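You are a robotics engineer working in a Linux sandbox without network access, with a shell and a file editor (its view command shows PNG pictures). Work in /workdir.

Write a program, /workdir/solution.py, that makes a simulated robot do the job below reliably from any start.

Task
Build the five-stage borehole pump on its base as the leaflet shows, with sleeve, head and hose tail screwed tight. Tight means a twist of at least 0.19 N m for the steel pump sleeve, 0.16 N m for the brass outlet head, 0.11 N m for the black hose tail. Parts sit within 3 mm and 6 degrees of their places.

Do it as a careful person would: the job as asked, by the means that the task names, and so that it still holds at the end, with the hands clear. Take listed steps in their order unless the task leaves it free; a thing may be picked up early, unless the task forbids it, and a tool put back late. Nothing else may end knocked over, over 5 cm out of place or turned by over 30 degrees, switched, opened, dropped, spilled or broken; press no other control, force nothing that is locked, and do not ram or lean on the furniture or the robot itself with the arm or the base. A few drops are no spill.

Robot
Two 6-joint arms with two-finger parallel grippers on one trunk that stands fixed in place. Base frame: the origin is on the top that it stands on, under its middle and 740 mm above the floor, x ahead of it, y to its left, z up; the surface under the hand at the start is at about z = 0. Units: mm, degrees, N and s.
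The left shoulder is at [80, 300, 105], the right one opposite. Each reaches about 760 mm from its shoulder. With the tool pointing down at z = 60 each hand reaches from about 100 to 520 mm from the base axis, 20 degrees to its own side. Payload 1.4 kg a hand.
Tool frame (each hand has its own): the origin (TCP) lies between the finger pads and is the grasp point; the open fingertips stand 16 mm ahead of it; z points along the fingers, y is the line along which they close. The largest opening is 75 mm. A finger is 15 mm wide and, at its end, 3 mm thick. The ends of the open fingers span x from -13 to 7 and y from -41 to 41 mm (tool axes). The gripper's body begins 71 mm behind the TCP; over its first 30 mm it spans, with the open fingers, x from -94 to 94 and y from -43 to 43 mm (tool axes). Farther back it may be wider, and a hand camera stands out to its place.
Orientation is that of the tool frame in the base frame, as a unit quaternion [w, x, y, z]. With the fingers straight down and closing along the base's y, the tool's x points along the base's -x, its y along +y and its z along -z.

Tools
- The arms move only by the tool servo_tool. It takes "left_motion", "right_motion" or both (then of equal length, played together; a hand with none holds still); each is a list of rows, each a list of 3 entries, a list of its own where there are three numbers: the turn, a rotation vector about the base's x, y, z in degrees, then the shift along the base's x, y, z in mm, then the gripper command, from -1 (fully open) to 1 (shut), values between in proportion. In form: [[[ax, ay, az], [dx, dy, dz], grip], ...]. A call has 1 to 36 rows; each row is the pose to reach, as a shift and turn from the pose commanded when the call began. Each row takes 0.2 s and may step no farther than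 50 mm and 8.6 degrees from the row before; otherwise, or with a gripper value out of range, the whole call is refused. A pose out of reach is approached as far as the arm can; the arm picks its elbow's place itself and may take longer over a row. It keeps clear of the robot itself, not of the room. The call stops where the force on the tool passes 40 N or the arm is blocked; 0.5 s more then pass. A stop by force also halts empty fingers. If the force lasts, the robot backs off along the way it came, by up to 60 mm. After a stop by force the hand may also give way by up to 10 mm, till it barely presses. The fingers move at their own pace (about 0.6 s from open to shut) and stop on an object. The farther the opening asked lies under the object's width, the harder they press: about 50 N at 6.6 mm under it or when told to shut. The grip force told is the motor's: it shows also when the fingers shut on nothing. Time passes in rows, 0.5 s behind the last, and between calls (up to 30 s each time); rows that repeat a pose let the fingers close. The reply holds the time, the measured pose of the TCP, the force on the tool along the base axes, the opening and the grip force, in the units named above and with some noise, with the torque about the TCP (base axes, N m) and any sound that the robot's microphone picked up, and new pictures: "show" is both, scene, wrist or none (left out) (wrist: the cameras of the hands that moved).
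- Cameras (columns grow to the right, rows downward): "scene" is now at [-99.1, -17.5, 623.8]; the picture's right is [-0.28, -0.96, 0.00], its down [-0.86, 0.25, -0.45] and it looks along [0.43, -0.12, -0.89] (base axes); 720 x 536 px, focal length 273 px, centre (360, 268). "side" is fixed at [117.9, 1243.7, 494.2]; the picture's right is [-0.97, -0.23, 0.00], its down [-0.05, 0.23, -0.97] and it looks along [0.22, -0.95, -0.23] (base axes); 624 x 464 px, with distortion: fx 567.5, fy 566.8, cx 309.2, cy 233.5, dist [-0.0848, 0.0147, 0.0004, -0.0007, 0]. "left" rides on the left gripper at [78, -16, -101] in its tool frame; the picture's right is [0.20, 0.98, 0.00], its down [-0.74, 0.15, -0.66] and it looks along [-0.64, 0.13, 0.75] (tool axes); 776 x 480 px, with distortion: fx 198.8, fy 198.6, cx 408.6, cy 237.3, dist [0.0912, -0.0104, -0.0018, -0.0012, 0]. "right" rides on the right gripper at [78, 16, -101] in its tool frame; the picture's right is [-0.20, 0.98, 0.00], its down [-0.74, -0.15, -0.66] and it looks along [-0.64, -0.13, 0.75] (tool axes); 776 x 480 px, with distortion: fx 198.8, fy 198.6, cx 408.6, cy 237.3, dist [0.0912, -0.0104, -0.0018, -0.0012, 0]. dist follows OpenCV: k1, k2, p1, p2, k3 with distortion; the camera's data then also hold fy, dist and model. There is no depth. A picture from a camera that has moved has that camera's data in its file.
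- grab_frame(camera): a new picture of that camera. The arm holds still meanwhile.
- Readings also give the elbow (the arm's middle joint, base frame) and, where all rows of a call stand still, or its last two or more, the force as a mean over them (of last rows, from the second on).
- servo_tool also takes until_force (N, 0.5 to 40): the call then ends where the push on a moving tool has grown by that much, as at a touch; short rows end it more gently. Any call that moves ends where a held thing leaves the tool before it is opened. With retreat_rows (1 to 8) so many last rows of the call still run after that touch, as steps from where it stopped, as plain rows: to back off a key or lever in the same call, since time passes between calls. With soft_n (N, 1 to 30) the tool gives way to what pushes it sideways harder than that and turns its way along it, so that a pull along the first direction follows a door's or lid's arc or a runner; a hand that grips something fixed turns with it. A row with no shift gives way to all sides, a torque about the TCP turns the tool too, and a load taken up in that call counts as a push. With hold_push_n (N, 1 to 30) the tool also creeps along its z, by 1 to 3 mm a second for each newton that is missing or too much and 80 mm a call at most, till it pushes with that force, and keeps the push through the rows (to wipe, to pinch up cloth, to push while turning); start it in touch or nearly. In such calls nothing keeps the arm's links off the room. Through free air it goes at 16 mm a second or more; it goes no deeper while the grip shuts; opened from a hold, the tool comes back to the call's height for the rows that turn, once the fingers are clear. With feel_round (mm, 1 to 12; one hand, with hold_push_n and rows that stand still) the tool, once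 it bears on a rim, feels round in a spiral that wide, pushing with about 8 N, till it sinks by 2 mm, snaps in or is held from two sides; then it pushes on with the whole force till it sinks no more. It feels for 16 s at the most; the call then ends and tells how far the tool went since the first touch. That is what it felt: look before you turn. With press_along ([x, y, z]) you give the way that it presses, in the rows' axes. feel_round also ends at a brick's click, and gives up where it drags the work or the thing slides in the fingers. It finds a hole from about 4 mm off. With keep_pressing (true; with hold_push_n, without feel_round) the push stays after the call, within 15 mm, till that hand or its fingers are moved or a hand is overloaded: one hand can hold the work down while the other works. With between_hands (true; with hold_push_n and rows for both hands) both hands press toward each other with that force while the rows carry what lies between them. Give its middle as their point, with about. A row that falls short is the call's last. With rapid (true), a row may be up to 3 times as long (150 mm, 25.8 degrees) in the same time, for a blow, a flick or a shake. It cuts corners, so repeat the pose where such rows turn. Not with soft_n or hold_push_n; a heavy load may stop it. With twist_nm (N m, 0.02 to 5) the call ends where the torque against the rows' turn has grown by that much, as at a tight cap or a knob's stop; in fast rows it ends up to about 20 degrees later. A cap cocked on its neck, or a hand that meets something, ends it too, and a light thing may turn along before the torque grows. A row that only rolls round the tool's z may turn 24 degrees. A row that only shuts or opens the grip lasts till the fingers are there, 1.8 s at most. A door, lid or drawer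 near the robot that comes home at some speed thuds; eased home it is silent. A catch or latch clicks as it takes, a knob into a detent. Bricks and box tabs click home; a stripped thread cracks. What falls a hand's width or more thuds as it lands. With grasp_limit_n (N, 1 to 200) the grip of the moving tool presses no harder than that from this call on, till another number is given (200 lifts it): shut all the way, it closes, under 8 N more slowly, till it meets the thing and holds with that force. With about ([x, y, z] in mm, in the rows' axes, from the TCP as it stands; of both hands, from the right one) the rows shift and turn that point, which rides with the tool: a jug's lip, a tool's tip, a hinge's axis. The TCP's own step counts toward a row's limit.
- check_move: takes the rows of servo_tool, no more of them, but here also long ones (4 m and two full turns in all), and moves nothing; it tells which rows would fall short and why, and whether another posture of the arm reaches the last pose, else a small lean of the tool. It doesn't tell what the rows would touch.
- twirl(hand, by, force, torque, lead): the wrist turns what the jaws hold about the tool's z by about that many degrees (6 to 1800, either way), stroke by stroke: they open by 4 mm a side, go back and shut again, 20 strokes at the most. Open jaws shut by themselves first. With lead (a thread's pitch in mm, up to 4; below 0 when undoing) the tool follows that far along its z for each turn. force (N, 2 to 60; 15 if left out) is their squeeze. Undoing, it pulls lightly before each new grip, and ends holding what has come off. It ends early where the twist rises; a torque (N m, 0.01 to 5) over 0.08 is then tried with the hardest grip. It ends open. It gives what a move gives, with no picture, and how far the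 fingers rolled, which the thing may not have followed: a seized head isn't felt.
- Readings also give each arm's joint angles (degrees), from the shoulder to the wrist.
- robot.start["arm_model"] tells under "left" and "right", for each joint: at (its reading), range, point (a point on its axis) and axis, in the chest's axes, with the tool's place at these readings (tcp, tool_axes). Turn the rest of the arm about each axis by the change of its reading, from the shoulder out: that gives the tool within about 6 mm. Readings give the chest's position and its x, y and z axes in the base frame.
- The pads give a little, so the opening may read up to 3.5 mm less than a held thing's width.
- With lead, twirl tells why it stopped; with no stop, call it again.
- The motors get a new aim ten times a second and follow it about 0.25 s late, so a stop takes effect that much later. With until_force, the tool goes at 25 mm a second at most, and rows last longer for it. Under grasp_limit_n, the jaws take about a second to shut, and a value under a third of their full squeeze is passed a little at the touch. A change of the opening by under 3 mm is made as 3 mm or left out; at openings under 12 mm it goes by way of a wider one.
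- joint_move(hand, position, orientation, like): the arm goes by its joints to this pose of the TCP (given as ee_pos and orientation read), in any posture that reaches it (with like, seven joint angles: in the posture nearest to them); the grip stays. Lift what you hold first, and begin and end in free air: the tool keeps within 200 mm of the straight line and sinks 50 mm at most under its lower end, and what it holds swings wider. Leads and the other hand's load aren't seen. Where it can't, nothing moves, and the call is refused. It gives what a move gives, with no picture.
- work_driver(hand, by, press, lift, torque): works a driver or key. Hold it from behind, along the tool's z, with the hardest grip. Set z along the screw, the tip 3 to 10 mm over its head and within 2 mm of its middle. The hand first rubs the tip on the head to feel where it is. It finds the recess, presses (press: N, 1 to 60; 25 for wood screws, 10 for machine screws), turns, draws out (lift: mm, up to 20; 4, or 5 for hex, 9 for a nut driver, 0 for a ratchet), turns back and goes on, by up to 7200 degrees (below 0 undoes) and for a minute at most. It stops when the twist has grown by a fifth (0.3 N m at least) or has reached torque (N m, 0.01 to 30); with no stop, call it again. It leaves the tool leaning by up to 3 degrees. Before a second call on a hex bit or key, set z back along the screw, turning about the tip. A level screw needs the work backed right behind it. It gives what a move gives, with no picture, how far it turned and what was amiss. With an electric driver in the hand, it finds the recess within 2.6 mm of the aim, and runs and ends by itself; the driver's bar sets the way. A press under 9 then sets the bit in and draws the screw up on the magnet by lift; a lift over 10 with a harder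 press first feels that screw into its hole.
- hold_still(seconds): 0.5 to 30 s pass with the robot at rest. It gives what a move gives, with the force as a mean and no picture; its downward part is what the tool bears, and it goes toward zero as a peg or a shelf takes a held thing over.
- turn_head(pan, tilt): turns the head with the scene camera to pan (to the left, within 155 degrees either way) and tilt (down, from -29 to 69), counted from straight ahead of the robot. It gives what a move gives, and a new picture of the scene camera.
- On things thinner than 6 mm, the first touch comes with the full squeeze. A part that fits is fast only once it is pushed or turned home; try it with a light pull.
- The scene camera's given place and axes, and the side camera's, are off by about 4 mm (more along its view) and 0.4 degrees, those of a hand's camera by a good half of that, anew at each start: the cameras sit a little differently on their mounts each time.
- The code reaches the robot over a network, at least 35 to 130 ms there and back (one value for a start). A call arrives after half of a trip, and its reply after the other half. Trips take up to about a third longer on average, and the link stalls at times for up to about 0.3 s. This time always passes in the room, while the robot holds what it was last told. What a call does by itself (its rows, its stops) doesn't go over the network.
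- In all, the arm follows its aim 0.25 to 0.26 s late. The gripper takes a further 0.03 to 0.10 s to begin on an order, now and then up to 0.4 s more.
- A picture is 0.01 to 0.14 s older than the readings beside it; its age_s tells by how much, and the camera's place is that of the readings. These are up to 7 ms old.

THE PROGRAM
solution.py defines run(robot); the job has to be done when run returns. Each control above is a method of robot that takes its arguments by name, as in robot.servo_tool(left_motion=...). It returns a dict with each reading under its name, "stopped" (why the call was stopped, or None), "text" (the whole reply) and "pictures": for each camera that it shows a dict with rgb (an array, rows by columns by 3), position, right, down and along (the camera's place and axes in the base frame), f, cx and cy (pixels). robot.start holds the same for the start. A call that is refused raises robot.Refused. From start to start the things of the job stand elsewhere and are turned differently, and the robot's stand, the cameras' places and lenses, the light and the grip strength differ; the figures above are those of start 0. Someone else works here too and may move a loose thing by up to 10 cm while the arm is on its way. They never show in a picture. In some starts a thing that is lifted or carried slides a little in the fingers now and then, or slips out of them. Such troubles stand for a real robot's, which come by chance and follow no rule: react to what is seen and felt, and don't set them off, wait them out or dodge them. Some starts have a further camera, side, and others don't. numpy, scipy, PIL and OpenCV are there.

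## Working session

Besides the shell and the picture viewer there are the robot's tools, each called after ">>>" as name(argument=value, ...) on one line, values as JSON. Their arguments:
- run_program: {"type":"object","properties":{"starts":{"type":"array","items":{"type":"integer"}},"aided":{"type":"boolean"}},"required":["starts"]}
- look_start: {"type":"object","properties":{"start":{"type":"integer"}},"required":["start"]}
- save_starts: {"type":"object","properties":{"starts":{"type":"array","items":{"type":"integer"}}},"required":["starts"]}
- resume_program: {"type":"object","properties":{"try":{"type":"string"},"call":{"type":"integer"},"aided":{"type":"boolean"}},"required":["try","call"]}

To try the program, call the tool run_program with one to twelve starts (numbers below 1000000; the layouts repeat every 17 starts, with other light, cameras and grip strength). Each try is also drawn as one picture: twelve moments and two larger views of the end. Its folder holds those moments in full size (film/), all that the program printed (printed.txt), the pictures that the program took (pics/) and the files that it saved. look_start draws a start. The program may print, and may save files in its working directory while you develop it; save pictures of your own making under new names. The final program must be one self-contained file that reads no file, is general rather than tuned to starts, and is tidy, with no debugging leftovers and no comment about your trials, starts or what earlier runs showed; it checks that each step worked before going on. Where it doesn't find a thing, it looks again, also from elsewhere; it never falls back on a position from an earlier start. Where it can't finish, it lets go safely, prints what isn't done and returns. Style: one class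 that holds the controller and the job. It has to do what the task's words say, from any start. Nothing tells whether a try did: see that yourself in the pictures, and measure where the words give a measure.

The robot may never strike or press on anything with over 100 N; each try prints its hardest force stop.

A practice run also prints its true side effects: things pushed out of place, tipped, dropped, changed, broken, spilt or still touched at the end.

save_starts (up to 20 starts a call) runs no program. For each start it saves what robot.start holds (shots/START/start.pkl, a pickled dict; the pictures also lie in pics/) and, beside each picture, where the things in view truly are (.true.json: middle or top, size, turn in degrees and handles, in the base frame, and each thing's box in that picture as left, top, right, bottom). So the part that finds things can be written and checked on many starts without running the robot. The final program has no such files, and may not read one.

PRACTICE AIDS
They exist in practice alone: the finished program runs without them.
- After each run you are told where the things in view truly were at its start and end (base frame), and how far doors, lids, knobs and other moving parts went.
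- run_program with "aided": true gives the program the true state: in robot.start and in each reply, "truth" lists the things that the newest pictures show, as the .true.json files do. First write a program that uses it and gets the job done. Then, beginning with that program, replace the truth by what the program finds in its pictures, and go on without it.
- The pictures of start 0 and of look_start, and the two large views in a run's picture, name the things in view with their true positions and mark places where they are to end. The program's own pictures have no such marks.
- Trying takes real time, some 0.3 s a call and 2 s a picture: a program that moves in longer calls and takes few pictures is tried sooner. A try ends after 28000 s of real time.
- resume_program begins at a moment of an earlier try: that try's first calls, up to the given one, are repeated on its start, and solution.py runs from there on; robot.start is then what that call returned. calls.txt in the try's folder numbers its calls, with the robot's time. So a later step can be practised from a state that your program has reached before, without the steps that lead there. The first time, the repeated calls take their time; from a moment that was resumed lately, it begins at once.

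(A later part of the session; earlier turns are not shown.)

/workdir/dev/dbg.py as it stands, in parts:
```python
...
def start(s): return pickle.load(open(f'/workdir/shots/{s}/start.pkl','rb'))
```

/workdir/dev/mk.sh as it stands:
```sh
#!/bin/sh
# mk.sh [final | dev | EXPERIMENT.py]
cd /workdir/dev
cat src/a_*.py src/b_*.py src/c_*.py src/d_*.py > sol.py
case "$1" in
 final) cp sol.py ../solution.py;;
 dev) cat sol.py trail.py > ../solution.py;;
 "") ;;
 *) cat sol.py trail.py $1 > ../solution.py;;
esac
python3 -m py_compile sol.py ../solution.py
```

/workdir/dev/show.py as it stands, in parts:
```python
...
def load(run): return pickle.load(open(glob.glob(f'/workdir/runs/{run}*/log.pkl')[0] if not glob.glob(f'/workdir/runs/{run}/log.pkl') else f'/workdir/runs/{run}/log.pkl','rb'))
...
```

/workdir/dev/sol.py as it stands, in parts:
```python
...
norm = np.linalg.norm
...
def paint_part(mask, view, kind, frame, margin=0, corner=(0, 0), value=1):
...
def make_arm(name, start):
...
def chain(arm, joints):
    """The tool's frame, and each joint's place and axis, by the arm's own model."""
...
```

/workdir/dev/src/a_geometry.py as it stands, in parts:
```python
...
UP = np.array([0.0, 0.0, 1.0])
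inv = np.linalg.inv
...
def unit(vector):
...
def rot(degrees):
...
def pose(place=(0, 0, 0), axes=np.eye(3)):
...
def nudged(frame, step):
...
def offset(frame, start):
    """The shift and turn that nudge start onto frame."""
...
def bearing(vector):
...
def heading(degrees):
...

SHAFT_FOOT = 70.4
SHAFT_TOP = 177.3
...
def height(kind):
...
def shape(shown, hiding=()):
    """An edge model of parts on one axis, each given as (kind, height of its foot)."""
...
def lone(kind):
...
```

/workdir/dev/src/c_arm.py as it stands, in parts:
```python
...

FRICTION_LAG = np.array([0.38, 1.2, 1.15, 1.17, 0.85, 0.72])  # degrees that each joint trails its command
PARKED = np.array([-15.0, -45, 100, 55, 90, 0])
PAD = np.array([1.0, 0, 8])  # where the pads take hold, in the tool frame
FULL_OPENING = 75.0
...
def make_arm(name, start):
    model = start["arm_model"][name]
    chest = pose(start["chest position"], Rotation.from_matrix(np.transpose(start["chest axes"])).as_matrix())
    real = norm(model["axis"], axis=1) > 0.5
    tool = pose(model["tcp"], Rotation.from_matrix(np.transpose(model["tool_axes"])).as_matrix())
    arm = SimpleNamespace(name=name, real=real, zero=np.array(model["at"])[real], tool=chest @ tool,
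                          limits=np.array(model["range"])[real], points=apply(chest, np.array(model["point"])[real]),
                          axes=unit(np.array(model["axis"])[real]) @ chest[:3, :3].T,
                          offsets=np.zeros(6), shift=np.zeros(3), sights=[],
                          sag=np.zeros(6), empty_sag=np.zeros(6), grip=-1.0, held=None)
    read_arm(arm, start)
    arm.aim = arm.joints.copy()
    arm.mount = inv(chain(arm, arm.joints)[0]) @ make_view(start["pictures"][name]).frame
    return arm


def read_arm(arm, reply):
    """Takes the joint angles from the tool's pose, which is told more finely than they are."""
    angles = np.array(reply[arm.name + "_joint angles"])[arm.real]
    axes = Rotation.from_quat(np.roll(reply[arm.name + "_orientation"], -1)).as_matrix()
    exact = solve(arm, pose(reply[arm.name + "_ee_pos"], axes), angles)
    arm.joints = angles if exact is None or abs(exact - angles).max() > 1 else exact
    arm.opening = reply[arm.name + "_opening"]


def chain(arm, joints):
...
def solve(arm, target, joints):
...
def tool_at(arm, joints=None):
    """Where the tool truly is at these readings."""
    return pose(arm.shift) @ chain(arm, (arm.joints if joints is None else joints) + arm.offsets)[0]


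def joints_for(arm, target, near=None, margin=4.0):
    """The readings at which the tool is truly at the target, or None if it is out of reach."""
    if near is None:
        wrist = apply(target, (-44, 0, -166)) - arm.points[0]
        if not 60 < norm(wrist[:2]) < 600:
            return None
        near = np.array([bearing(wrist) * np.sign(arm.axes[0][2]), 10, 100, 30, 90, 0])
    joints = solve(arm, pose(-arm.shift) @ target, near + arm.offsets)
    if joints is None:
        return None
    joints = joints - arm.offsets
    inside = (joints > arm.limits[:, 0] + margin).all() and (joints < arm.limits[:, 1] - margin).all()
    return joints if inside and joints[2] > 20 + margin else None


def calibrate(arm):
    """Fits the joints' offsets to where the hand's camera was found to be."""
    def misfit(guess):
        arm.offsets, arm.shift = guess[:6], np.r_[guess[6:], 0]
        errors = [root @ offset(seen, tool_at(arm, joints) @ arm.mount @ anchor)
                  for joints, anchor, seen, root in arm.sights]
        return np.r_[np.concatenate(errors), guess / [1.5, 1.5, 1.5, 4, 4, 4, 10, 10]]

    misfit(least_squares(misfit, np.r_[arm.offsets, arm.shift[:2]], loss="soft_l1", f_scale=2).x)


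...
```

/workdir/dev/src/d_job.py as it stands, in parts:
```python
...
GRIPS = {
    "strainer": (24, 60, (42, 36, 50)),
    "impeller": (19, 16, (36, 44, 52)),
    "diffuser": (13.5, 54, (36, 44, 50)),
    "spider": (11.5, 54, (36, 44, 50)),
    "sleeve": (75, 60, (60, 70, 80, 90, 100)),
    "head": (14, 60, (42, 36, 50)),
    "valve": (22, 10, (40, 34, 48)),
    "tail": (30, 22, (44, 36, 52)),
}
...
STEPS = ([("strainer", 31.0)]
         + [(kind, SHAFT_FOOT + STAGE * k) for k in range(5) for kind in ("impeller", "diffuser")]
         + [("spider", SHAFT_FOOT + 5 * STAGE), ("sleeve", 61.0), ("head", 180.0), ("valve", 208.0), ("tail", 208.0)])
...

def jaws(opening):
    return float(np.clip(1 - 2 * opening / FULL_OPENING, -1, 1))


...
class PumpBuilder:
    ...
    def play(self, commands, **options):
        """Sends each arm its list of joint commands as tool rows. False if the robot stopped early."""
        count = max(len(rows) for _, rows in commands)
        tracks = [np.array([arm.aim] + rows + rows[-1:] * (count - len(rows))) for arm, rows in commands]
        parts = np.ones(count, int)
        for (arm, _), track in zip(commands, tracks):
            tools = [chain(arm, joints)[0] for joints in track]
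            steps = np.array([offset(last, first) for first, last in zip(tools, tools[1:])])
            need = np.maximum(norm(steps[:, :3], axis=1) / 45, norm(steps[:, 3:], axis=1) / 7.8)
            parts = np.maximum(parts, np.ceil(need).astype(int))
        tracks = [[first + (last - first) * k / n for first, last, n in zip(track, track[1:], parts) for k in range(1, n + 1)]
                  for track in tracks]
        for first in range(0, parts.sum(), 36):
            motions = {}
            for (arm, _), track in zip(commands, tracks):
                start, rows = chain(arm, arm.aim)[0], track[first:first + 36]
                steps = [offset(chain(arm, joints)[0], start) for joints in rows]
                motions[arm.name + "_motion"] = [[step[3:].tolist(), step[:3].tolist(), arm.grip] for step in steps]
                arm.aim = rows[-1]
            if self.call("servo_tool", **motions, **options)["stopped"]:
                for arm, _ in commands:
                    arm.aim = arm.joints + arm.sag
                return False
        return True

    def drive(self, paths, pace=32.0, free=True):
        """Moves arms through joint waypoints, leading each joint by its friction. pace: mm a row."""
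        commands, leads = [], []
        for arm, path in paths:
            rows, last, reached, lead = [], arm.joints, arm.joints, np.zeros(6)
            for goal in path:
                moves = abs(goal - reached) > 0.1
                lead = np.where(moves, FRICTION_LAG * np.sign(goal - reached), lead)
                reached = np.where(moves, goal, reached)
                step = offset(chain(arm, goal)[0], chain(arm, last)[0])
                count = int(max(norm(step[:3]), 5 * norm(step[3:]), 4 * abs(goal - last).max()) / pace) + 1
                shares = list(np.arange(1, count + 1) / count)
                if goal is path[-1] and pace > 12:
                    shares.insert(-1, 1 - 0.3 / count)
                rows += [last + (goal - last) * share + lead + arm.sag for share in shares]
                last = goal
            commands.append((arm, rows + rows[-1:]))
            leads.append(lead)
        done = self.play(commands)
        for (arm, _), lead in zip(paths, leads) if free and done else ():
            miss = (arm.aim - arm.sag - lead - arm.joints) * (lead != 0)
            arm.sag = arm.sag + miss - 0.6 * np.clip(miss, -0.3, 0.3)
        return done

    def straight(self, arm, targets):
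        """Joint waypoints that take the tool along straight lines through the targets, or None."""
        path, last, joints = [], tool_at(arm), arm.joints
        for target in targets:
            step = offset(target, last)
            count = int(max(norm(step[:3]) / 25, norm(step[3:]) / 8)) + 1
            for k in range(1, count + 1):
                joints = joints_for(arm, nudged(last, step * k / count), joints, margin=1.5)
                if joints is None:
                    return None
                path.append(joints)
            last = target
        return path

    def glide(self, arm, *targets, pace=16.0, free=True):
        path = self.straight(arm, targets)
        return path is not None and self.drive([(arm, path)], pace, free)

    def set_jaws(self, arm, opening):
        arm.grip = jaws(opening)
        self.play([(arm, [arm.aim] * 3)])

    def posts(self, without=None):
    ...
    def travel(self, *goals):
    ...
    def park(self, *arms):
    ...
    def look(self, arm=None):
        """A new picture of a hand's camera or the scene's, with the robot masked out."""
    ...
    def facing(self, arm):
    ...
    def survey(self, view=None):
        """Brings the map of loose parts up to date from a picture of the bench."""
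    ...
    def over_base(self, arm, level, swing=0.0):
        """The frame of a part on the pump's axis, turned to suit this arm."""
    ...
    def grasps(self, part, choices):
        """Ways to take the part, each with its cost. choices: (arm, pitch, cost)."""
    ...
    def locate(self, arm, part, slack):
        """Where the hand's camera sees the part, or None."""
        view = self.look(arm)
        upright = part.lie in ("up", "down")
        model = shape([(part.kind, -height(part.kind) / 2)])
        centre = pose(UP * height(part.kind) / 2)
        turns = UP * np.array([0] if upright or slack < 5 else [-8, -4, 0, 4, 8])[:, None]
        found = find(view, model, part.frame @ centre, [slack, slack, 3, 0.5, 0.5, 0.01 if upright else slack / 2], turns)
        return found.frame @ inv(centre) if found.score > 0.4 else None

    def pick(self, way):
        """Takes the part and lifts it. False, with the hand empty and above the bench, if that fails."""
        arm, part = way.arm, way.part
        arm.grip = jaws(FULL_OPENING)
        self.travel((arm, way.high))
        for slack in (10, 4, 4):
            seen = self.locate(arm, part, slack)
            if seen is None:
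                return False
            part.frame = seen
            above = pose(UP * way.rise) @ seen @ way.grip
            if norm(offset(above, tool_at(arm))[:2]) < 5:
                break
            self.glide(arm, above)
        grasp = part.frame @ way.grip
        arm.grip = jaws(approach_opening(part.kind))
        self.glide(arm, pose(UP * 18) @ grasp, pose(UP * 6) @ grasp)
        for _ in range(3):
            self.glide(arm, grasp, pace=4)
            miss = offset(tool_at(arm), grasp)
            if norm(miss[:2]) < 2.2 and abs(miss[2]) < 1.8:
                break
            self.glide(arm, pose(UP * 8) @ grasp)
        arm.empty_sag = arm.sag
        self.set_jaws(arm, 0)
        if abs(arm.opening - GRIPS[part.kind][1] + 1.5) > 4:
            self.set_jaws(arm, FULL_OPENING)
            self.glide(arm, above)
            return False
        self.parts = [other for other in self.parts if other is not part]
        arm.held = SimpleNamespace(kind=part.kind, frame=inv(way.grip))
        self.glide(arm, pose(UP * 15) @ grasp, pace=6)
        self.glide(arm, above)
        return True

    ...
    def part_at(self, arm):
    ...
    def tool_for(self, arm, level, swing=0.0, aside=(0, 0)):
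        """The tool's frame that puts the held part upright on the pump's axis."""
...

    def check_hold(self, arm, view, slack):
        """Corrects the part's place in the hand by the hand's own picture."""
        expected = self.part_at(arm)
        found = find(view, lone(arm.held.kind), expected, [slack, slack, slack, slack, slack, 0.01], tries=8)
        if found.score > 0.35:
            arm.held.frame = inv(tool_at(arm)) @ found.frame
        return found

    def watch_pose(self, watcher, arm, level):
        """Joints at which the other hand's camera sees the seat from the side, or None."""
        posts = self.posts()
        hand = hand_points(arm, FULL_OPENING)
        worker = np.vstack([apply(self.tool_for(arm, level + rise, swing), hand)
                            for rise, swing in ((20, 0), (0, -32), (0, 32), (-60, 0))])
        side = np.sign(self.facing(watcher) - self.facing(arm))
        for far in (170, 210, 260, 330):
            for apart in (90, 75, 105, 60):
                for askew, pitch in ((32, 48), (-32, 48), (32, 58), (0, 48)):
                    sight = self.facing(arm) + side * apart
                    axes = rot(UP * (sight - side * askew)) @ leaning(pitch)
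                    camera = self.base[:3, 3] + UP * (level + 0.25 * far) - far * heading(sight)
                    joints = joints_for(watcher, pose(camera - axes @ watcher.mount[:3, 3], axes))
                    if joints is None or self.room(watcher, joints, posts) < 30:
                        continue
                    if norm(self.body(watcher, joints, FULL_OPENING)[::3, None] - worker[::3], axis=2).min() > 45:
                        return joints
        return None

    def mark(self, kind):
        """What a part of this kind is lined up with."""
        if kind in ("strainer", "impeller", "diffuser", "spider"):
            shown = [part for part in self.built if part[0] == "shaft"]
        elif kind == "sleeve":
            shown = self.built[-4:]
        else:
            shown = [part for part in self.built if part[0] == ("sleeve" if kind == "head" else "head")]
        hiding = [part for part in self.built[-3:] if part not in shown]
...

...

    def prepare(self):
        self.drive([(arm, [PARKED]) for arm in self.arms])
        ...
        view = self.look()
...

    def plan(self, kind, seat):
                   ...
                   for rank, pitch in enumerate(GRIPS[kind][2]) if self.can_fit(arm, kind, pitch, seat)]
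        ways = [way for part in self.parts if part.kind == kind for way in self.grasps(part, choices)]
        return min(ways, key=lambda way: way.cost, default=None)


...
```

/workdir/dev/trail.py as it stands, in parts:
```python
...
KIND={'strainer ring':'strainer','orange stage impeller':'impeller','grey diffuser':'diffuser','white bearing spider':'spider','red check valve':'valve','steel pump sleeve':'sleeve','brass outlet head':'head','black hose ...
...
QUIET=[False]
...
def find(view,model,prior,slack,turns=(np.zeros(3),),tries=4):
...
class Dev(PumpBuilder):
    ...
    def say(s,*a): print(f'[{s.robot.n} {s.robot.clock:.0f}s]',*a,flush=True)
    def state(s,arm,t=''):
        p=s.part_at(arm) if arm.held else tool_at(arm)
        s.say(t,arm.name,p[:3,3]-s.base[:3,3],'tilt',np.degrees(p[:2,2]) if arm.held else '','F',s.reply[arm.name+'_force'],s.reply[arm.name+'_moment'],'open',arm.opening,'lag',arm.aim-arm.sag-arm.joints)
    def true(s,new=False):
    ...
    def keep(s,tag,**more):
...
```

```bash
cd /workdir/dev
python3 - <<'E'
from show import *
L=load('012_start9');D=pickle.load(open('/workdir/runs/012_start9/d.pkl','rb'));st=pickle.load(open('/workdir/shots/9/start.pkl','rb'))
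arms=[make_arm(n,st) for n in('left','right')];X=[];Y=[]
for d in D:
    a=arms[d['arm']];T,pl,ax=chain(a,d['q'])
    o=min((c[2] for c in L['calls']),key=lambda o:norm(o[a.name+'_ee_pos']-T[:3,3]))
    tau=np.cross(ax,T[:3,3]-pl)@o[a.name+'_force']/1000+ax@o[a.name+'_moment'];X.append(d['lag']);Y.append(tau)
X=np.array(X);Y=np.array(Y)
for j in range(6): k=np.polyfit(X[:,j],Y[:,j],1);print(j,k,np.std(Y[:,j]-np.polyval(k,X[:,j])))
for P in dict.fromkeys(d['pose'] for d in D):
    x=[d for d in D if d['pose']==P and d['style'][0]>1 and d['k']>0];pl=chain(arms[x[0]['arm']],x[0]['q'])[1]
    a=np.mean([d['lag'] for d in x if d['sgn']>0],0);b=np.mean([d['lag'] for d in x if d['sgn']<0],0)
    print(P,norm((pl[4]-pl[1])[:2]).round(),(a-b)/2,(a+b)/2)
print(arms[0].limits.T)
E
```

```text
0 [-0.11 -0.  ] 0.21086179481154396
1 [-0.22  0.04] 0.22549915854792835
2 [-0.23  0.04] 0.24299285801802506
3 [-0.08  0.02] 0.1335701949820534
4 [0.02 0.  ] 0.08898821301842186
5 [-0.03  0.  ] 0.030271352852642805
(400, 190, 36) 354.0 [0.33 1.11 0.91 1.04 0.73 0.67] [-0.03 -0.17 -0.12 -0.09 -0.04  0.05]
(330, 120, 44) 257.0 [0.38 0.82 1.03 1.1  0.73 0.65] [ 0.02 -0.09 -0.19 -0.02  0.04  0.11]
(560, 120, 50) 467.0 [0.3  1.44 0.9  1.1  0.71 0.61] [-0.04 -0.14 -0.28 -0.01 -0.04  0.03]
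(240, 110, 36) 194.0 [0.38 0.63 1.03 1.01 0.76 0.66] [-0.11 -0.09 -0.17 -0.06 -0.09 -0.02]
(430, 230, 44) 360.0 [0.36 1.15 0.92 1.09 0.74 0.63] [-0.03 -0.22 -0.02 -0.14 -0.06  0.04]
(400, 150, 75) 243.0 [0.38 0.79 1.03 1.28 0.74 0.63] [-0.04 -0.1  -0.08 -0.2  -0.04  0.06]
[[-148.  -88.    2.  -88.    2. -118.]
 [ 173.  118.  175.   88.  178.  118.]]
```

```bash
cd /workdir/dev; python3 - <<'E'
p='src/c_arm.py';s=open(p).read()
s=s.replace('''FRICTION_LAG = np.array([0.38, 1.2, 1.15, 1.17, 0.85, 0.72])  # degrees that each joint trails its command
''','''FRICTION_LAG = np.array([0.36, 0.06, 0.97, 1.08, 0.75, 0.64])  # degrees that each unloaded joint trails its command
STIFFNESS = np.radians([80, 80, 80, 10, 10, 10]) * 1000  # N mm a degree
''')
s=s.replace("sag=np.zeros(6), empty_sag=np.zeros(6), grip=-1.0, held=None)","local=np.zeros(3), sag=np.zeros(6), grip=-1.0, held=None)")
s=s.replace('''    arm.opening = reply[arm.name + "_opening"]
''','''    arm.opening = reply[arm.name + "_opening"]
    arm.force, arm.moment = np.array(reply[arm.name + "_force"]), np.array(reply[arm.name + "_moment"])
''')
s=s.replace("return pose(arm.shift) @ chain(","return pose(arm.shift + arm.local) @ chain(")
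s=s.replace("solve(arm, pose(-arm.shift) @ target","solve(arm, pose(-arm.shift - arm.local) @ target")
s=s.replace('''def calibrate(arm):''','''def command_for(arm, joints, sense, push=0.0):
    """The command that leaves the joints here, after moving in that sense, with the tool pushing down by push (N)."""
    tool, places, axes = chain(arm, joints)
    lag = FRICTION_LAG + [0, 0.003 * norm((places[4] - places[1])[:2]), 0, 0, 0, 0]
    weight = WEIGHTS.get(arm.held.kind, 0) if arm.held else 0
    return joints + lag * sense + arm.sag + np.cross(axes, tool[:3, 3] - places)[:, 2] * (weight - push) / STIFFNESS


def calibrate(arm):''')
open(p,'w').write(s)

p='src/a_geometry.py';s=open(p).read()
s=s.replace('''SHAFT_FOOT = 70.4''','''WEIGHTS = {"strainer": 0.5, "sleeve": 2.5, "head": 2.0}  # N

SHAFT_FOOT = 70.4''')
open(p,'w').write(s)

p='src/d_job.py';s=open(p).read()
a=s.index('    def drive(');b=s.index('    def straight(')
s=s[:a]+'''    def drive(self, paths, pace=32.0, push=None):
        """Moves arms through joint waypoints, leading each joint by its friction. pace: mm a row.

        push is the force (N) with which to bear down on something; None in free air.
        """
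        commands, senses = [], []
        for arm, path in paths:
            rows, last, reached, sense = [], arm.joints, arm.joints, np.zeros(6)
            for goal in path:
                moves = abs(goal - reached) > 0.15
                sense = np.where(moves, np.sign(goal - reached), sense)
                reached = np.where(moves, goal, reached)
                step = offset(chain(arm, goal)[0], chain(arm, last)[0])
                count = int(max(norm(step[:3]), 5 * norm(step[3:]), 4 * abs(goal - last).max()) / pace) + 1
                shares = list(np.arange(1, count + 1) / count)
                if goal is path[-1] and pace > 12:
                    shares.insert(-1, 1 - 0.3 / count)
                rows += [command_for(arm, last + (goal - last) * share, sense, push or 0) for share in shares]
                last = goal
            commands.append((arm, rows + rows[-1:]))
            senses.append(sense)
        done = self.play(commands)
        for (arm, path), sense in zip(paths, senses) if done and push is None else ():
            miss = (path[-1] - arm.joints) * (sense != 0)
            arm.sag = np.clip(arm.sag + 0.7 * miss - 0.55 * np.clip(miss, -0.35, 0.35), -2, 2)
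        return done

'''+s[b:]
s=s.replace("arm.aim = arm.joints + arm.sag\n","arm.aim = command_for(arm, arm.joints, 0)\n")
s=s.replace('''    def glide(self, arm, *targets, pace=16.0, free=True):
        path = self.straight(arm, targets)
        return path is not None and self.drive([(arm, path)], pace, free)

    def set_jaws(self, arm, opening):
        arm.grip = jaws(opening)
        self.play([(arm, [arm.aim] * 3)])
''','''    def glide(self, arm, *targets, pace=16.0, push=None):
        path = self.straight(arm, targets)
        return path is not None and self.drive([(arm, path)], pace, push)

    def set_jaws(self, arm, opening, **options):
        """Eases the joints where they stand and moves the fingers."""
        arm.grip = jaws(opening)
        self.play([(arm, [command_for(arm, arm.joints, 0)] * (5 if options else 3))], **options)
''')
s=s.replace('''    "strainer": (24, 60, (42, 36, 50)),
    "impeller": (19, 16, (36, 44, 52)),''','''    "strainer": (24, 60, (48, 42, 36)),
    "impeller": (18, 16.5, (36, 44, 52)),''').replace('''"head": (14, 60''','''"head": (19, 60''').replace('''"valve": (22, 10,''','''"valve": (23, 12,''').replace('''"tail": (30, 22,''','''"tail": (33, 23,''')
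s=s.replace('''        self.glide(arm, pose(UP * 18) @ grasp, pose(UP * 6) @ grasp)
        for _ in range(3):
            self.glide(arm, grasp, pace=4)
            miss = offset(tool_at(arm), grasp)
            if norm(miss[:2]) < 2.2 and abs(miss[2]) < 1.8:
                break
            self.glide(arm, pose(UP * 8) @ grasp)
        arm.empty_sag = arm.sag
''','''        self.glide(arm, pose(UP * 18) @ grasp, pose(UP * 8) @ grasp)
        self.settle(arm, grasp)
''')
s=s.replace('''    def pick(self, way):''','''    def settle(self, arm, grasp):
        """Brings the open hand the last few millimetres to where it is to grip."""
        for _ in range(4):
            self.glide(arm, grasp, pace=4, push=0)
            miss = offset(tool_at(arm), grasp)
            if norm(miss[:2]) < 2.5 and abs(miss[2]) < 1.5:
                break

    def pick(self, way):''')
s=s.replace('''        arm.held = SimpleNamespace(kind=part.kind, frame=inv(way.grip))
        self.glide(arm, pose(UP * 15) @ grasp, pace=6)
''','''        arm.held = SimpleNamespace(kind=part.kind, frame=squared(inv(tool_at(arm)) @ grasp @ inv(way.grip), part.kind))
        self.glide(arm, pose(UP * 15) @ grasp, pace=6, push=0)
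''')
s=s.replace('''def jaws(opening):''','''def squared(frame, kind):
    """A held part's frame in the tool's, with its axis put midway between the pads and parallel to them."""
    axis = unit(frame[:3, 2] * [1, 0, 1])
    return pose(frame[:3, 3] * [1, 0, 1], np.c_[np.cross([0, 1, 0], axis), [0, 1, 0], axis])


def jaws(opening):''')
s=s.replace("def squared(frame, kind):","def squared(frame):").replace("inv(way.grip), part.kind))","inv(way.grip)))")
s=s.replace("[slack, slack, 3, 0.5, 0.5,","[slack, slack, 2, 0.5, 0.5,")
a=s.index('    def check_hold(');b=s.index('    def watch_pose(')
s=s[:a]+'''    def check_hold(self, arm, view, slack):
        """Corrects the part's place in the hand by the hand's own picture. True if it is seen there."""
        kind, frame = arm.held.kind, view.frame
        centre = pose(UP * GRIPS[kind][0])
        view.frame = arm.mount
        found = find(view, shape([(kind, -centre[2, 3])]), arm.held.frame @ centre,
                     [slack, 0.3, slack, 0.2, slack, 0.2], [(0, turn * slack, 0) for turn in (0, -2, 2)], 8)
        view.frame = frame
        if found.score > 0.33:
            arm.held.frame = squared(found.frame @ inv(centre))
        return found.score > 0.33

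'''+s[b:]
a=s.index('    def mark(');b=s.index('    def prepare(')
s=s[:a]+'''    def mark(self, level):
        """A model of what shows of the pump below this height, with its origin there."""
        shown = [(kind, z - level) for kind, z in self.built if z + height(kind) > level - 110 and kind != "valve"]
        if any(kind == "sleeve" for kind, _ in shown):
            shown = [(kind, z) for kind, z in shown if kind in ("sleeve", "head", "tail")]
        return shape(shown)

    def sight(self, arm, eyes, level):
        """Measures the held part against the pump at this height, and corrects the arm by that. True if all eyes saw it."""
        kind, gate = arm.held.kind, self.base @ pose(UP * level)
        weight, pull, seen = np.diag(1 / np.array([3, 3, 3, 1.5, 1.5, 0.01]) ** 2), np.zeros(6), 0
        for eye in eyes:
            view = self.look(eye)
            if eye is arm:
                self.check_hold(arm, view, 1.5)
                part = SimpleNamespace(frame=self.part_at(arm), score=1, weight=np.diag([25, 25, 4, 0.2, 0.2, 1]))
            else:
                part = find(view, lone(kind), self.part_at(arm), [2.5, 2.5, 2.5, 1.5, 1.5, 0.01], tries=8)
            paint_part(view.hidden, view, kind, part.frame, 2)
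            view.field = None
            mark = find(view, self.mark(level), gate, [2.5, 2.5, 2.5, 0.4, 0.4, 0.01], tries=8)
            if part.score > 0.3 and mark.score > 0.3:
                ray = np.r_[unit(gate[:3, 3] - view.frame[:3, 3]), 0, 0, 0]
                spread = inv(part.weight) + inv(mark.weight) + 25 * np.outer(ray, ray)
                spread += np.diag([0.15, 0.15, 0.3, 0.3, 0.3, 9]) ** 2
                weight += inv(spread)
                pull += inv(spread) @ offset(gate @ inv(mark.frame) @ part.frame, self.part_at(arm))
                seen += 1
        step = np.linalg.solve(weight, pull)
        arm.held.frame = squared(inv(tool_at(arm)) @ nudged(self.part_at(arm), np.r_[0, 0, 0, step[3:]]))
        arm.local = arm.local + step[:3]
        return seen == len(eyes)

    def level(self, arm):
        """The height of the held part's foot."""
        return self.part_at(arm)[2, 3]

    def bring(self, arm):
        """Takes the held part to above the pump, and the other hand to where it can watch. Returns the hands that see it."""
        watcher, top = self.arms[arm is self.arms[0]], self.top()
        self.check_hold(arm, self.look(arm), 2.5)
        over = self.over_base(arm, top + 24)
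        options = (joints_for(arm, over @ pose(axes=rot([0, -lean, 0])) @ inv(arm.held.frame)) for lean in (0, 5, 10, 15))
        post = self.watch_pose(watcher, arm, top)
        self.travel((arm, next(joints for joints in options if joints is not None)), *([] if post is None else [(watcher, post)]))
        self.check_hold(arm, self.look(arm), 2.5)
        self.glide(arm, self.tool_for(arm, top + 10))
        eyes = [arm] if post is None else [arm, watcher]
        self.sight(arm, eyes, top)
        return eyes

    def enter(self, arm, eyes, rim, depth):
        """Pecks with the held part at a rim till its foot gets that far below it."""
        for attempt in range(16):
            aside = 0.25 * max(attempt - 2, 0) * heading(137 * attempt)[:2]
            self.glide(arm, self.tool_for(arm, rim + 5, aside=aside), pace=5, push=0)
            if attempt % 4 == 0:
                self.sight(arm, eyes, rim)
                self.glide(arm, self.tool_for(arm, rim + 5, aside=aside), pace=5, push=0)
            self.glide(arm, self.tool_for(arm, rim - depth - 8, aside=aside), pace=3, push=0)
            if self.level(arm) < rim - depth:
                return True
        return False

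    def let_go(self, arm):
        kind = arm.held.kind
        arm.held = None
        self.set_jaws(arm, min(GRIPS[kind][1] + 24, FULL_OPENING))

    def back_off(self, arm):
        """Draws the open hand away from the pump."""
        tool = tool_at(arm)
        back, across = -unit(tool[:3, 2] * [1, 1, 0]), tool[:3, 1]
        for rise, lean in ((14, 0), (10, 6), (6, 12), (6, 20)):
            first, last = np.r_[UP * 4 + back * 20, -across * lean / 4], np.r_[UP * rise + back * 70, -across * lean]
            if self.glide(arm, nudged(tool, first), nudged(tool, last)):
                break
        arm.local = np.zeros(3)

'''+s[b:]
s=s.replace('''        ways = [way for part in self.parts if part.kind == kind for way in self.grasps(part, choices)]
''','''        ways = [way for part in self.parts if part.kind == kind for way in self.grasps(part, choices)]
''')
open(p,'w').write(s)
E
python3 - <<'E'
p='/workdir/dev/trail.py';s=open(p).read()
s=s.replace("""        s.say(t,arm.name,p[:3,3]-s.base[:3,3],'tilt',np.degrees(p[:2,2]) if arm.held else '','F',s.reply[arm.name+'_force'],s.reply[arm.name+'_moment'],'open',arm.opening,'lag',arm.aim-arm.sag-arm.joints)""",
"""        R=rot(-UP*s.facing(arm))
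        s.say(t,arm.name[0],(R@(p[:3,3]-s.base[:3,3])).round(1),'tilt',np.degrees(R@p[:3,2])[:2].round(1) if arm.held else '','F',(R@arm.force).round(1),R@arm.moment,'o',arm.opening)""")
s+='''
def traced(name,after):
    f=getattr(PumpBuilder,name)
    def g(s,*a,**k):
        r=f(s,*a,**k);after(s,r,*a,**k);return r
    setattr(Dev,name,g)
traced('glide',lambda s,r,arm,*a,**k: (not r and s.say('GLIDE FAILED'), k.get('push') is not None and getattr(s,'verbose',0) and s.state(arm,'  glide')))
traced('sight',lambda s,r,arm,*a: s.say('  sight',r,(rot(-UP*s.facing(arm))@arm.local).round(1),'held',arm.held.frame[:3,3].round(1),np.degrees(np.arcsin(arm.held.frame[0,2])).round(1)))
'''
open(p,'w').write(s)
E
cat > x5.py <<'E'
def experiment(s):
    QUIET[0]=True;s.prepare();s.keep('prep');QUIET[0]=False
    for n,(kind,seat) in enumerate(STEPS[:5]):
        for _ in range(3):
            s.verbose=0;s.park();s.survey()
            w=s.plan(kind,seat);a=w.arm;s.say('==',kind,a.name,w.pitch,round(w.cost),w.part.frame[:3,3].round())
            if s.pick(w): break
            s.say('pick failed')
        else: return
        s.state(a,'picked')
        eyes=s.bring(a);s.state(a,'over');s.verbose=1
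        top=s.top()
        if kind=='strainer':
            s.glide(a,s.tool_for(a,SHAFT_FOOT+12),pace=10)
            ok=s.enter(a,eyes,SHAFT_FOOT,5);low=48
        elif kind=='impeller':
            ok=s.enter(a,eyes,top,5);low=seat
            s.glide(a,s.tool_for(a,152),pace=4,push=0);s.true(1)
            for sw in (11,22,33,-11,-22,-33,0):
                if s.level(a)<158: break
                s.glide(a,s.tool_for(a,152,sw),pace=10,push=0)
            ok=s.level(a)<158
        else: ok=True;low=seat
        s.true(1)
        if not ok: return
        sw=(bearing(s.part_at(a)[:3,0])-s.facing(a)+180)%360-180
        for z in (low+60,low+30,low+15,low,low-6):
            if z<s.level(a): s.glide(a,s.tool_for(a,z,sw),pace=6,push=0)
        s.true(1);s.verbose=0
        s.let_go(a);s.back_off(a);s.true(1)
        s.built.append((kind,seat));s.keep(str(n))
E
./mk.sh x5.py
```

```text
(no output)
```

>>> run_program(starts=[10,2], aided=true)

```text
start 10: the program ran to its end; ended at 311 s after 194 calls; force stops 0; side effects: none; picture: runs/013_start10/film.png
truly, at the start (base frame, mm): strainer ring middle [432.0, 223.0, 15.0], turned 180.0 degrees; orange stage impeller middle [194.0, -96.0, 9.0], turned -2.0 degrees; grey diffuser middle [375.0, -97.0, 10.0], turned 55.0 degrees; orange stage impeller middle [345.0, 168.0, 9.0], turned 151.0 degrees; grey diffuser middle [502.0, -70.0, 10.0], turned -82.0 degrees; orange stage impeller middle [291.0, 71.0, 9.0], turned -180.0 degrees; grey diffuser middle [468.0, 46.0, 10.0], turned 12.0 degrees; orange stage impeller middle [186.0, 212.0, 9.0], turned -156.0 degrees; grey diffuser middle [475.0, 130.0, 10.0], turned -27.0 degrees; orange stage impeller middle [269.0, 282.0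, 9.0], turned -29.0 degrees; grey diffuser middle [308.0, -234.0, 10.0], turned 123.0 degrees; white bearing spider middle [408.0, 489.0, 6.0], turned -94.0 degrees; red check valve middle [626.0, -147.0, 13.0], turned -6.0 degrees; steel pump sleeve middle [582.0, 451.0, 30.0], turned -86.0 degrees; brass outlet head middle [556.0, -321.0, 19.0], turned -81.0 degrees; black hose tail middle [438.0, -273.0, 23.0], turned 122.0 degrees
truly, at the end (base frame, mm): strainer ring middle [370.0, 80.0, 47.0], turned 158.0 degrees; orange stage impeller middle [370.0, 80.0, 81.0], turned 35.0 degrees; grey diffuser middle [370.0, 81.0, 82.0], turned 69.0 degrees; orange stage impeller middle [345.0, 168.0, 9.0], turned 151.0 degrees; grey diffuser middle [502.0, -70.0, 10.0], turned -82.0 degrees; orange stage impeller middle [291.0, 71.0, 9.0], turned -180.0 degrees; grey diffuser middle [468.0, 46.0, 10.0], turned 12.0 degrees; orange stage impeller middle [186.0, 212.0, 9.0], turned -156.0 degrees; grey diffuser middle [475.0, 130.0, 10.0], turned -27.0 degrees; orange stage impeller middle [370.0, 80.0, 100.0], turned -87.0 degrees; grey diffuser middle [344.0, -34.0, 10.0], turned 111.0 degrees; white bearing spider middle [408.0, 489.0, 6.0], turned -94.0 degrees; red check valve middle [626.0, -147.0, 13.0], turned -6.0 degrees; steel pump sleeve middle [582.0, 451.0, 30.0], turned -86.0 degrees; brass outlet head middle [556.0, -321.0, 19.0], turned -81.0 degrees; black hose tail middle [438.0, -273.0, 23.0], turned 122.0 degrees

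start 2: the program ran to its end; ended at 301 s after 177 calls; force stops 0; side effects: none; picture: runs/013_start2/film.png
truly, at the start (base frame, mm): strainer ring middle [576.0, 360.0, 15.0], turned 161.0 degrees; orange stage impeller middle [291.0, 51.0, 9.0], turned 86.0 degrees; grey diffuser middle [133.0, -34.0, 10.0], turned 129.0 degrees; orange stage impeller middle [239.0, 161.0, 9.0], turned -136.0 degrees; grey diffuser middle [220.0, 22.0, 10.0], turned 4.0 degrees; orange stage impeller middle [447.0, 434.0, 9.0], turned -129.0 degrees; grey diffuser middle [269.0, -322.0, 10.0], turned -27.0 degrees; orange stage impeller middle [165.0, 228.0, 9.0], turned -177.0 degrees; grey diffuser middle [401.0, -176.0, 10.0], turned -44.0 degrees; orange stage impeller middle [355.0, 341.0, 9.0], turned 2.0 degrees; grey diffuser middle [467.0, -441.0, 10.0], turned -140.0 degrees; white bearing spider middle [438.0, 235.0, 6.0], turned -152.0 degrees; red check valve middle [345.0, -99.0, 13.0], turned 158.0 degrees; steel pump sleeve middle [456.0, 92.0, 30.0], turned 29.0 degrees; brass outlet head middle [498.0, -126.0, 19.0], turned -112.0 degrees; black hose tail middle [492.0, -233.0, 23.0], turned -129.0 degrees
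truly, at the end (base frame, mm): strainer ring middle [369.0, -20.0, 47.0], turned 145.0 degrees; orange stage impeller middle [370.0, -20.0, 100.0], turned 90.0 degrees; grey diffuser middle [133.0, -34.0, 10.0], turned 129.0 degrees; orange stage impeller middle [370.0, -20.0, 81.0], turned -144.0 degrees; grey diffuser middle [371.0, -19.0, 101.0], turned -13.0 degrees; orange stage impeller middle [447.0, 434.0, 9.0], turned -129.0 degrees; grey diffuser middle [269.0, -322.0, 10.0], turned -27.0 degrees; orange stage impeller middle [165.0, 228.0, 9.0], turned -177.0 degrees; grey diffuser middle [401.0, -176.0, 10.0], turned -44.0 degrees; orange stage impeller middle [355.0, 341.0, 9.0], turned 2.0 degrees; grey diffuser middle [370.0, -20.0, 82.0], turned -79.0 degrees; white bearing spider middle [438.0, 235.0, 6.0], turned -152.0 degrees; red check valve middle [345.0, -99.0, 13.0], turned 158.0 degrees; steel pump sleeve middle [456.0, 92.0, 30.0], turned 29.0 degrees; brass outlet head middle [498.0, -126.0, 19.0], turned -112.0 degrees; black hose tail middle [492.0, -233.0, 23.0], turned -129.0 degrees
```

```bash
cd /workdir; cut -c1-170 runs/013_start10/out.txt | head -120
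```

```text
[31 67s] kept prep
[32 67s] == strainer left 48 10 [445. 229.   0.]
   find 16 v 16 left strainer 0.66 [-3.61 -1.29 -3.36 -0.05  0.66 -0.  ]
[39 81s] picked l [-31.9 153.6  36.3] tilt [1.  0.6] F [ 0.5 -1.1 -0.9] [ 0.02 -0.01  0.  ] o 59.0
   find 17 v 17 left strainer 0.78 [-3.07 -0.17  0.31 -0.11  3.29  0.14]
   find 18 v 18 left strainer 0.8 [ 2.2   0.12 -1.02 -0.33 -3.32  0.37]
   find 19 v 19 left strainer 0.8 [-0.04  0.09  0.01 -0.37 -0.05  0.41]
   find 20 v 19 left shaft 0.43 [-0.86  2.36  1.63 -0.2  -0.24  0.  ]
   find 21 v 20 right strainer 0.56 [ 1.62 -0.46 -2.08 -0.78  0.16 -0.  ]
   find 22 v 20 right shaft 0.49 [ 2.42 -1.34 -1.59 -0.25  0.11 -0.  ]
[45 86s]   sight True [-1.2 -1.8 -0.1] held [17.2  0.  22.6] -47.8
[45 86s] over l [ -2.7  -1.  183.5] tilt [ 0.2 -0. ] F [-1.3 -0.9 -2.2] [-0.06 -0.    0.  ] o 59.1
[47 93s]   glide l [ 0.6 -1.  74.2] tilt [0.1 0.1] F [-0.6  0.1  0.1] [-0.02  0.05  0.07] o 59.0
   find 23 v 21 left strainer 0.75 [-0.15  0.09  0.15 -0.27  0.27  0.3 ]
   find 24 v 21 left shaft 0.61 [-0.9  -0.47 -0.11  0.1   0.14  0.  ]
   find 25 v 22 right strainer 0.51 [ 2.92  0.05 -1.93 -1.68 -0.09 -0.  ]
   find 26 v 22 right shaft 0.37 [ 3.82 -0.93 -3.34  0.37  0.22  0.  ]
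[49 93s]   sight True [-2.5 -1.1  0.9] held [17.1  0.  22.7] -46.9
[50 95s]   glide l [-1.   0.9 72.5] tilt [ 0.3 -0.3] F [-2.   0.7 -1.1] [-0.   -0.01 -0.01] o 59.1
[51 97s]   glide l [-0.1 -1.7 58.6] tilt [0.2 0.1] F [-6.5 -1.   7. ] [ 0.28 -0.31 -0.01] o 59.0
[52 97s] TRUE [('stra', [371.0, 80.0], [58.0, 90.0], 156.0, 1)]
[53 98s]   glide l [ 0.1 -0.1 57. ] tilt [-0.4 -0.1] F [-9.2 -0.8 11. ] [-0.17 -0.16  0.  ] o 59.0
[54 100s]   glide l [ 0.5 -0.9 55.9] tilt [-1.  -0.1] F [-11.7   0.5  12.6] [-0.13 -0.28  0.02] o 59.0
[55 100s] TRUE [('stra', [371.0, 80.0], [56.0, 87.0], 156.0, 0)]
[58 103s] TRUE [('stra', [370.0, 80.0], [32.0, 62.0], 158.0, 0)]
[58 103s] kept 0
[60 107s] == impeller left 36 10 [200. -94.   0.]
   find 27 v 27 left impeller 0.83 [ 5.86 -3.28  4.48 -1.02 -0.08 -0.  ]
   find 28 v 28 left impeller 0.84 [ 1.54  0.46  0.5  -0.4   0.14 -0.  ]
   find 29 v 29 left impeller 0.8 [ 0.34 -0.38  0.28 -0.25 -0.13  0.  ]
[71 127s] picked l [ -43.3 -245.5   43.9] tilt [-0.4  1. ] F [ 0.5 -0.2 -1.5] [ 0.01 -0.04 -0.02] o 15.6
   find 30 v 30 left impeller 0.75 [ 0.91  0.02  0.43  0.01 -0.96 -0.01]
   find 31 v 31 left impeller 0.73 [ 0.02  0.08  0.14 -0.01 -0.04  0.01]
   find 32 v 32 left impeller 0.71 [-0.19  0.05  0.35  0.06 -0.24 -0.04]
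   find 33 v 32 left shaft 0.71 [ 0.68  3.36  0.62 -0.36 -0.04  0.  ]
   find 34 v 33 right impeller 0.59 [ 2.47 -1.59 -2.38  3.21  0.53  0.  ]
   find 35 v 33 right shaft 0.48 [ 2.05 -0.94 -1.72 -0.13  0.23 -0.  ]
[77 133s]   sight True [ 0.7 -3.3 -0.1] held [13.8 -0.  23.4] -36.9
[77 133s] over l [  1.6  -6.8 189. ] tilt [1.2 0.4] F [ 2.7 -0.3  1.5] [ 0.03 -0.03  0.01] o 15.6
[78 136s]   glide l [  0.1   0.6 183.2] tilt [-0.1  0. ] F [1.9 0.6 1. ] [-0.03  0.01  0.03] o 15.6
   find 36 v 34 left impeller 0.71 [ 0.58  0.05 -0.51 -0.01 -1.59  0.01]
   find 37 v 34 left shaft 0.69 [-0.31  0.42  0.6  -0.22 -0.09  0.  ]
   find 38 v 35 right impeller 0.65 [ 2.72 -0.36 -1.85  2.8   0.31  0.  ]
   find 39 v 35 right shaft 0.48 [ 2.18 -0.92 -1.74 -0.11  0.21 -0.  ]
[80 136s]   sight True [ 0.8 -3.5 -0.2] held [14.   0.  23.2] -36.8
[81 138s]   glide l [  0.2  -1.5 182.9] tilt [-0.2 -0.1] F [-0.7 -0.4 -0.6] [ 0.01 -0.01 -0.03] o 15.6
[82 140s]   glide l [  0.2   0.3 165.1] tilt [-0.4  0.1] F [3.1 0.1 0.5] [-0.04  0.01 -0.01] o 15.6
[83 142s]   glide l [  0.1  -1.7 150.8] tilt [0.1 0.1] F [0.9 0.4 0.6] [-0.03  0.04  0.03] o 15.6
[84 142s] TRUE [('stra', [370.0, 80.0], [32.0, 62.0], 158.0, 0), ('impe', [370.0, 80.0], [151.0, 170.0], 35.0, 1)]
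[85 142s] TRUE [('stra', [370.0, 80.0], [32.0, 62.0], 158.0, 0), ('impe', [370.0, 80.0], [151.0, 170.0], 35.0, 1)]
[86 143s]   glide l [  0.3  -1.1 132. ] tilt [0.1 0. ] F [ 1.6 -0.6  1. ] [0.01 0.01 0.03] o 15.6
[87 145s]   glide l [  0.7  -1.6 100. ] tilt [-0.2  0.1] F [ 1.6 -1.5  0.1] [0.04 0.01 0.  ] o 15.6
[88 146s]   glide l [ 0.6 -1.5 87.1] tilt [-0.3  0.1] F [-0.8 -0.6  0.6] [0.02 0.01 0.02] o 15.6
[89 148s]   glide l [ 1.1 -1.6 71.7] tilt [0.1 0.1] F [-3.5 -0.1  5.9] [ 0.1  -0.38  0.01] o 15.6
[90 149s]   glide l [ 1.4 -2.  71.5] tilt [-0.5  0.2] F [-1.8 -1.4  6.4] [0.11 0.07 0.02] o 15.6
[91 149s] TRUE [('stra', [370.0, 80.0], [32.0, 62.0], 158.0, 0), ('impe', [370.0, 80.0], [72.0, 91.0], 34.0, 0)]
[94 153s] TRUE [('stra', [370.0, 80.0], [32.0, 62.0], 158.0, 0), ('impe', [370.0, 80.0], [72.0, 91.0], 34.0, 0)]
[94 153s] kept 1
[96 156s] == diffuser left 36 10 [383. -96.   0.]
   find 40 v 41 left diffuser 0.65 [ 4.56 -0.12  3.18 -0.4   0.26 -0.  ]
   find 41 v 42 left diffuser 0.67 [ 1.64  2.1  -0.26 -0.19 -0.08 -0.  ]
[107 178s] picked l [ 106.3 -142.6   42.9] tilt [0.2 0.6] F [ 0.2  0.1 -1.5] [-0.05 -0.02 -0.01] o 52.7
   find 42 v 43 left diffuser 0.67 [-0.97  0.13  0.47 -0.07  0.13  0.05]
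   find 43 v 44 left diffuser 0.74 [ 0.14  0.1  -0.41 -0.08 -0.31  0.06]
   find 44 v 45 left diffuser 0.74 [-0.08  0.14  0.1  -0.1  -0.1   0.08]
   find 45 v 45 left impeller 0.68 [ 1.78  2.62  1.49 -0.24  0.55  0.  ]
   find 46 v 46 right diffuser 0.59 [ 2.48 -1.75 -1.95 -0.65  0.2   0.  ]
   find 47 v 46 right impeller 0.43 [ 3.11 -1.48 -0.13 -0.25  0.61 -0.  ]
[113 183s]   sight True [-0.4 -3.3 -1.2] held [10.6 -0.  19.1] -35.6
[113 183s] over l [  0.4  -5.8 185.5] tilt [-0.6  0.4] F [0.8 0.6 0.4] [ 0.02  0.   -0.02] o 52.7
[114 183s] TRUE [('stra', [370.0, 80.0], [32.0, 62.0], 158.0, 0), ('impe', [370.0, 80.0], [72.0, 91.0], 34.0, 0), ('diff', [368.0, 75.0], [187.0, 207.0], 71.0, 0)]
[115 188s]   glide l [  0.6  -0.1 131.5] tilt [-0.2 -0.2] F [ 1.8 -0.3  1.1] [0.02 0.01 0.01] o 52.7
[116 190s]   glide l [  1.   -1.4 101.5] tilt [-0.1  0. ] F [0.5 0.2 0.9] [-0.02  0.02  0.  ] o 52.7
[117 191s]   glide l [ 1.1  0.5 86. ] tilt [-0.1 -0.1] F [-0.2 -0.5  1. ] [ 0.01 -0.02  0.02] o 52.7
[118 192s]   glide l [ 1.9 -0.4 77.8] tilt [-0.6  0. ] F [-4.4  0.8  7.9] [-0.28 -0.21 -0.04] o 52.7
[119 194s]   glide l [ 2.6 -0.9 77.6] tilt [-1.1  0.2] F [-4.4  0.1 11.2] [-0.12  0.17  0.  ] o 52.7
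[120 194s] TRUE [('stra', [370.0, 80.0], [32.0, 62.0], 158.0, 0), ('impe', [370.0, 80.0], [72.0, 91.0], 37.0, 0), ('diff', [373.0, 80.0], [80.0, 99.0], 71.0, 1)]
[123 198s] TRUE [('stra', [370.0, 80.0], [32.0, 62.0], 158.0, 0), ('impe', [370.0, 80.0], [72.0, 91.0], 35.0, 0), ('diff', [370.0, 81.0], [72.0, 91.0], 69.0, 0)]
[123 198s] kept 2
[125 201s] == impeller left 36 13 [279. 289.   0.]
   find 48 v 51 left impeller 0.82 [-3.68 -3.98 -0.81  0.17 -0.14  0.  ]
   find 49 v 52 left impeller 0.84 [-0.41 -0.3  -0.32  0.05  0.12  0.  ]
[134 218s] picked l [-203.6  105.1   37.9] tilt [0.4 0.2] F [ 0.7  0.1 -1.7] [ 0.01 -0.04  0.01] o 15.4
   find 50 v 53 left impeller 0.64 [-1.    0.09  0.7  -0.06 -1.4   0.04]
   find 51 v 54 left impeller 0.71 [-0.03  0.11  0.2   0.03  0.24 -0.02]
   find 52 v 55 left impeller 0.66 [-0.07  0.12  0.09  0.03 -0.26 -0.02]
   find 53 v 55 left diffuser 0.62 [ 1.6   2.98  1.42 -0.22  0.37 -0.  ]
   find 54 v 56 right impeller 0.62 [ 2.88 -1.8  -2.02  3.17  0.19  0.  ]
   find 55 v 56 right diffuser 0.44 [ 4.77  2.4  -1.79 -0.65  0.58 -0.  ]
[140 224s]   sight True [ 0.7 -3.3 -1. ] held [12.3  0.  23.2] -36.4
[140 224s] over l [  0.7  -1.8 185.7] tilt [ 1.3 -0. ] F [1.4 0.5 0.1] [-0.05  0.05  0.  ] o 15.4
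[141 226s]   glide l [ -0.3   0.  181.3] tilt [-0.1  0.2] F [1.7 0.1 0.5] [-0.01  0.05 -0.01] o 15.4
   find 56 v 57 left impeller 0.71 [ 0.31  0.15 -0.11  0.02 -1.47 -0.02]
   find 57 v 57 left diffuser 0.61 [ 0.12 -0.14  0.41 -0.27  0.45 -0.  ]
   find 58 v 58 right impeller 0.6 [ 3.3   0.36 -1.31  2.67  0.24  0.  ]
   find 59 v 58 right diffuser 0.43 [ 4.18  0.69 -1.36 -0.75  0.75 -0.  ]
[143 226s]   sight True [ 0.1 -3.4 -1.2] held [12.3  0.  23.3] -36.2
[144 229s]   glide l [ -2.    1.  180.3] tilt [ 0.4 -0.2] F [-1.2  0.  -1.7] [-0.03 -0.02  0.  ] o 15.4
[145 231s]   glide l [  0.2  -0.8 163.8] tilt [0.1 0.5] F [0.8 0.1 0.9] [-0.    0.04 -0.03] o 15.4
[146 233s]   glide l [ -0.   -2.1 162.2] tilt [-1.5  0.3] F [-0.3  0.4  3.6] [-0.02  0.06 -0.02] o 15.4
[147 233s] TRUE [('impe', [370.0, 80.0], [72.0, 91.0], 35.0, 0), ('diff', [370.0, 81.0], [72.0, 91.0], 69.0, 0), ('impe', [370.0, 80.0], [163.0, 183.0], -74.0, 1)]
[148 235s]   glide l [ -0.1  -1.7 162.3] tilt [-1.2  0.3] F [-4.1 -0.9  3.1] [-0.03  0.01 -0.02] o 15.4
[149 237s]   glide l [ -0.4  -1.8 162.5] tilt [-1.3  0.4] F [-3.4 -0.3  4.7] [-0.06  0.01 -0.02] o 15.4
[150 239s]   glide l [ -0.4  -1.4 162. ] tilt [-1.2  0.5] F [-3.1 -0.6  3.3] [-0.03  0.01  0.01] o 15.4
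[151 244s]   glide l [  0.   -1.  154.7] tilt [-0.1  0.5] F [-0.9 -0.6 -0.2] [-0.02 -0.01  0.02] o 15.4
[152 244s] TRUE [('impe', [370.0, 80.0], [72.0, 91.0], 35.0, 0), ('diff', [370.0, 81.0], [72.0, 91.0], 69.0, 0), ('impe', [370.0, 80.0], [156.0, 175.0], -85.0, 1)]
[153 245s]   glide l [  0.2  -0.6 151.9] tilt [-0.1  0.4] F [-1.4 -0.7  4.8] [ 0.01 -0.01  0.  ] o 15.4
[154 247s]   glide l [  0.5  -1.3 123.7] tilt [-0.8  0.4] F [ 1.4 -0.6  1.8] [ 0.    0.01 -0.04] o 15.4
[155 249s]   glide l [  0.4  -1.4 106. ] tilt [-0.6  0.3] F [ 0.  -0.7  1.7] [-0.01 -0.01 -0.01] o 15.4
[156 250s]   glide l [ 0.5 -1.2 90.6] tilt [-0.3  0.3] F [-0.1 -1.1  1.3] [-0.01  0.    0.01] o 15.4
[157 251s]   glide l [ 0.6 -1.5 89.2] tilt [-0.3  0.3] F [-4.3 -0.7  7.2] [ 0.08 -0.09 -0.03] o 15.4
[158 251s] TRUE [('impe', [370.0, 80.0], [72.0, 91.0], 35.0, 0), ('diff', [370.0, 81.0], [72.0, 91.0], 69.0, 0), ('impe', [370.0, 80.0], [91.0, 110.0], -85.0, 0)]
[161 255s] TRUE [('impe', [370.0, 80.0], [72.0, 91.0], 35.0, 0), ('diff', [370.0, 81.0], [72.0, 91.0], 69.0, 0), ('impe', [370.0, 80.0], [91.0, 110.0], -87.0, 0)]
[161 255s] kept 3
[163 258s] == diffuser left 36 12 [ 317. -233.    0.]
   find 60 v 64 left diffuser 0.57 [ 5.08 -2.21  6.37 -0.14  0.23 -0.  ]
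   find 61 v 65 left diffuser 0.65 [ 3.24  2.25  0.87 -0.82 -0.29 -0.  ]
[173 280s] picked l [ 132.7 -288.8   44.4] tilt [0.  0.3] F [-2.6  1.1 -1. ] [ 0.05 -0.   -0.02] o 52.8
   find 62 v 66 left diffuser 0.61 [-0.44  0.06  0.52 -0.06  0.47  0.04]
   find 63 v 67 left diffuser 0.71 [ 0.21  0.08 -0.54 -0.08 -0.37  0.06]
```

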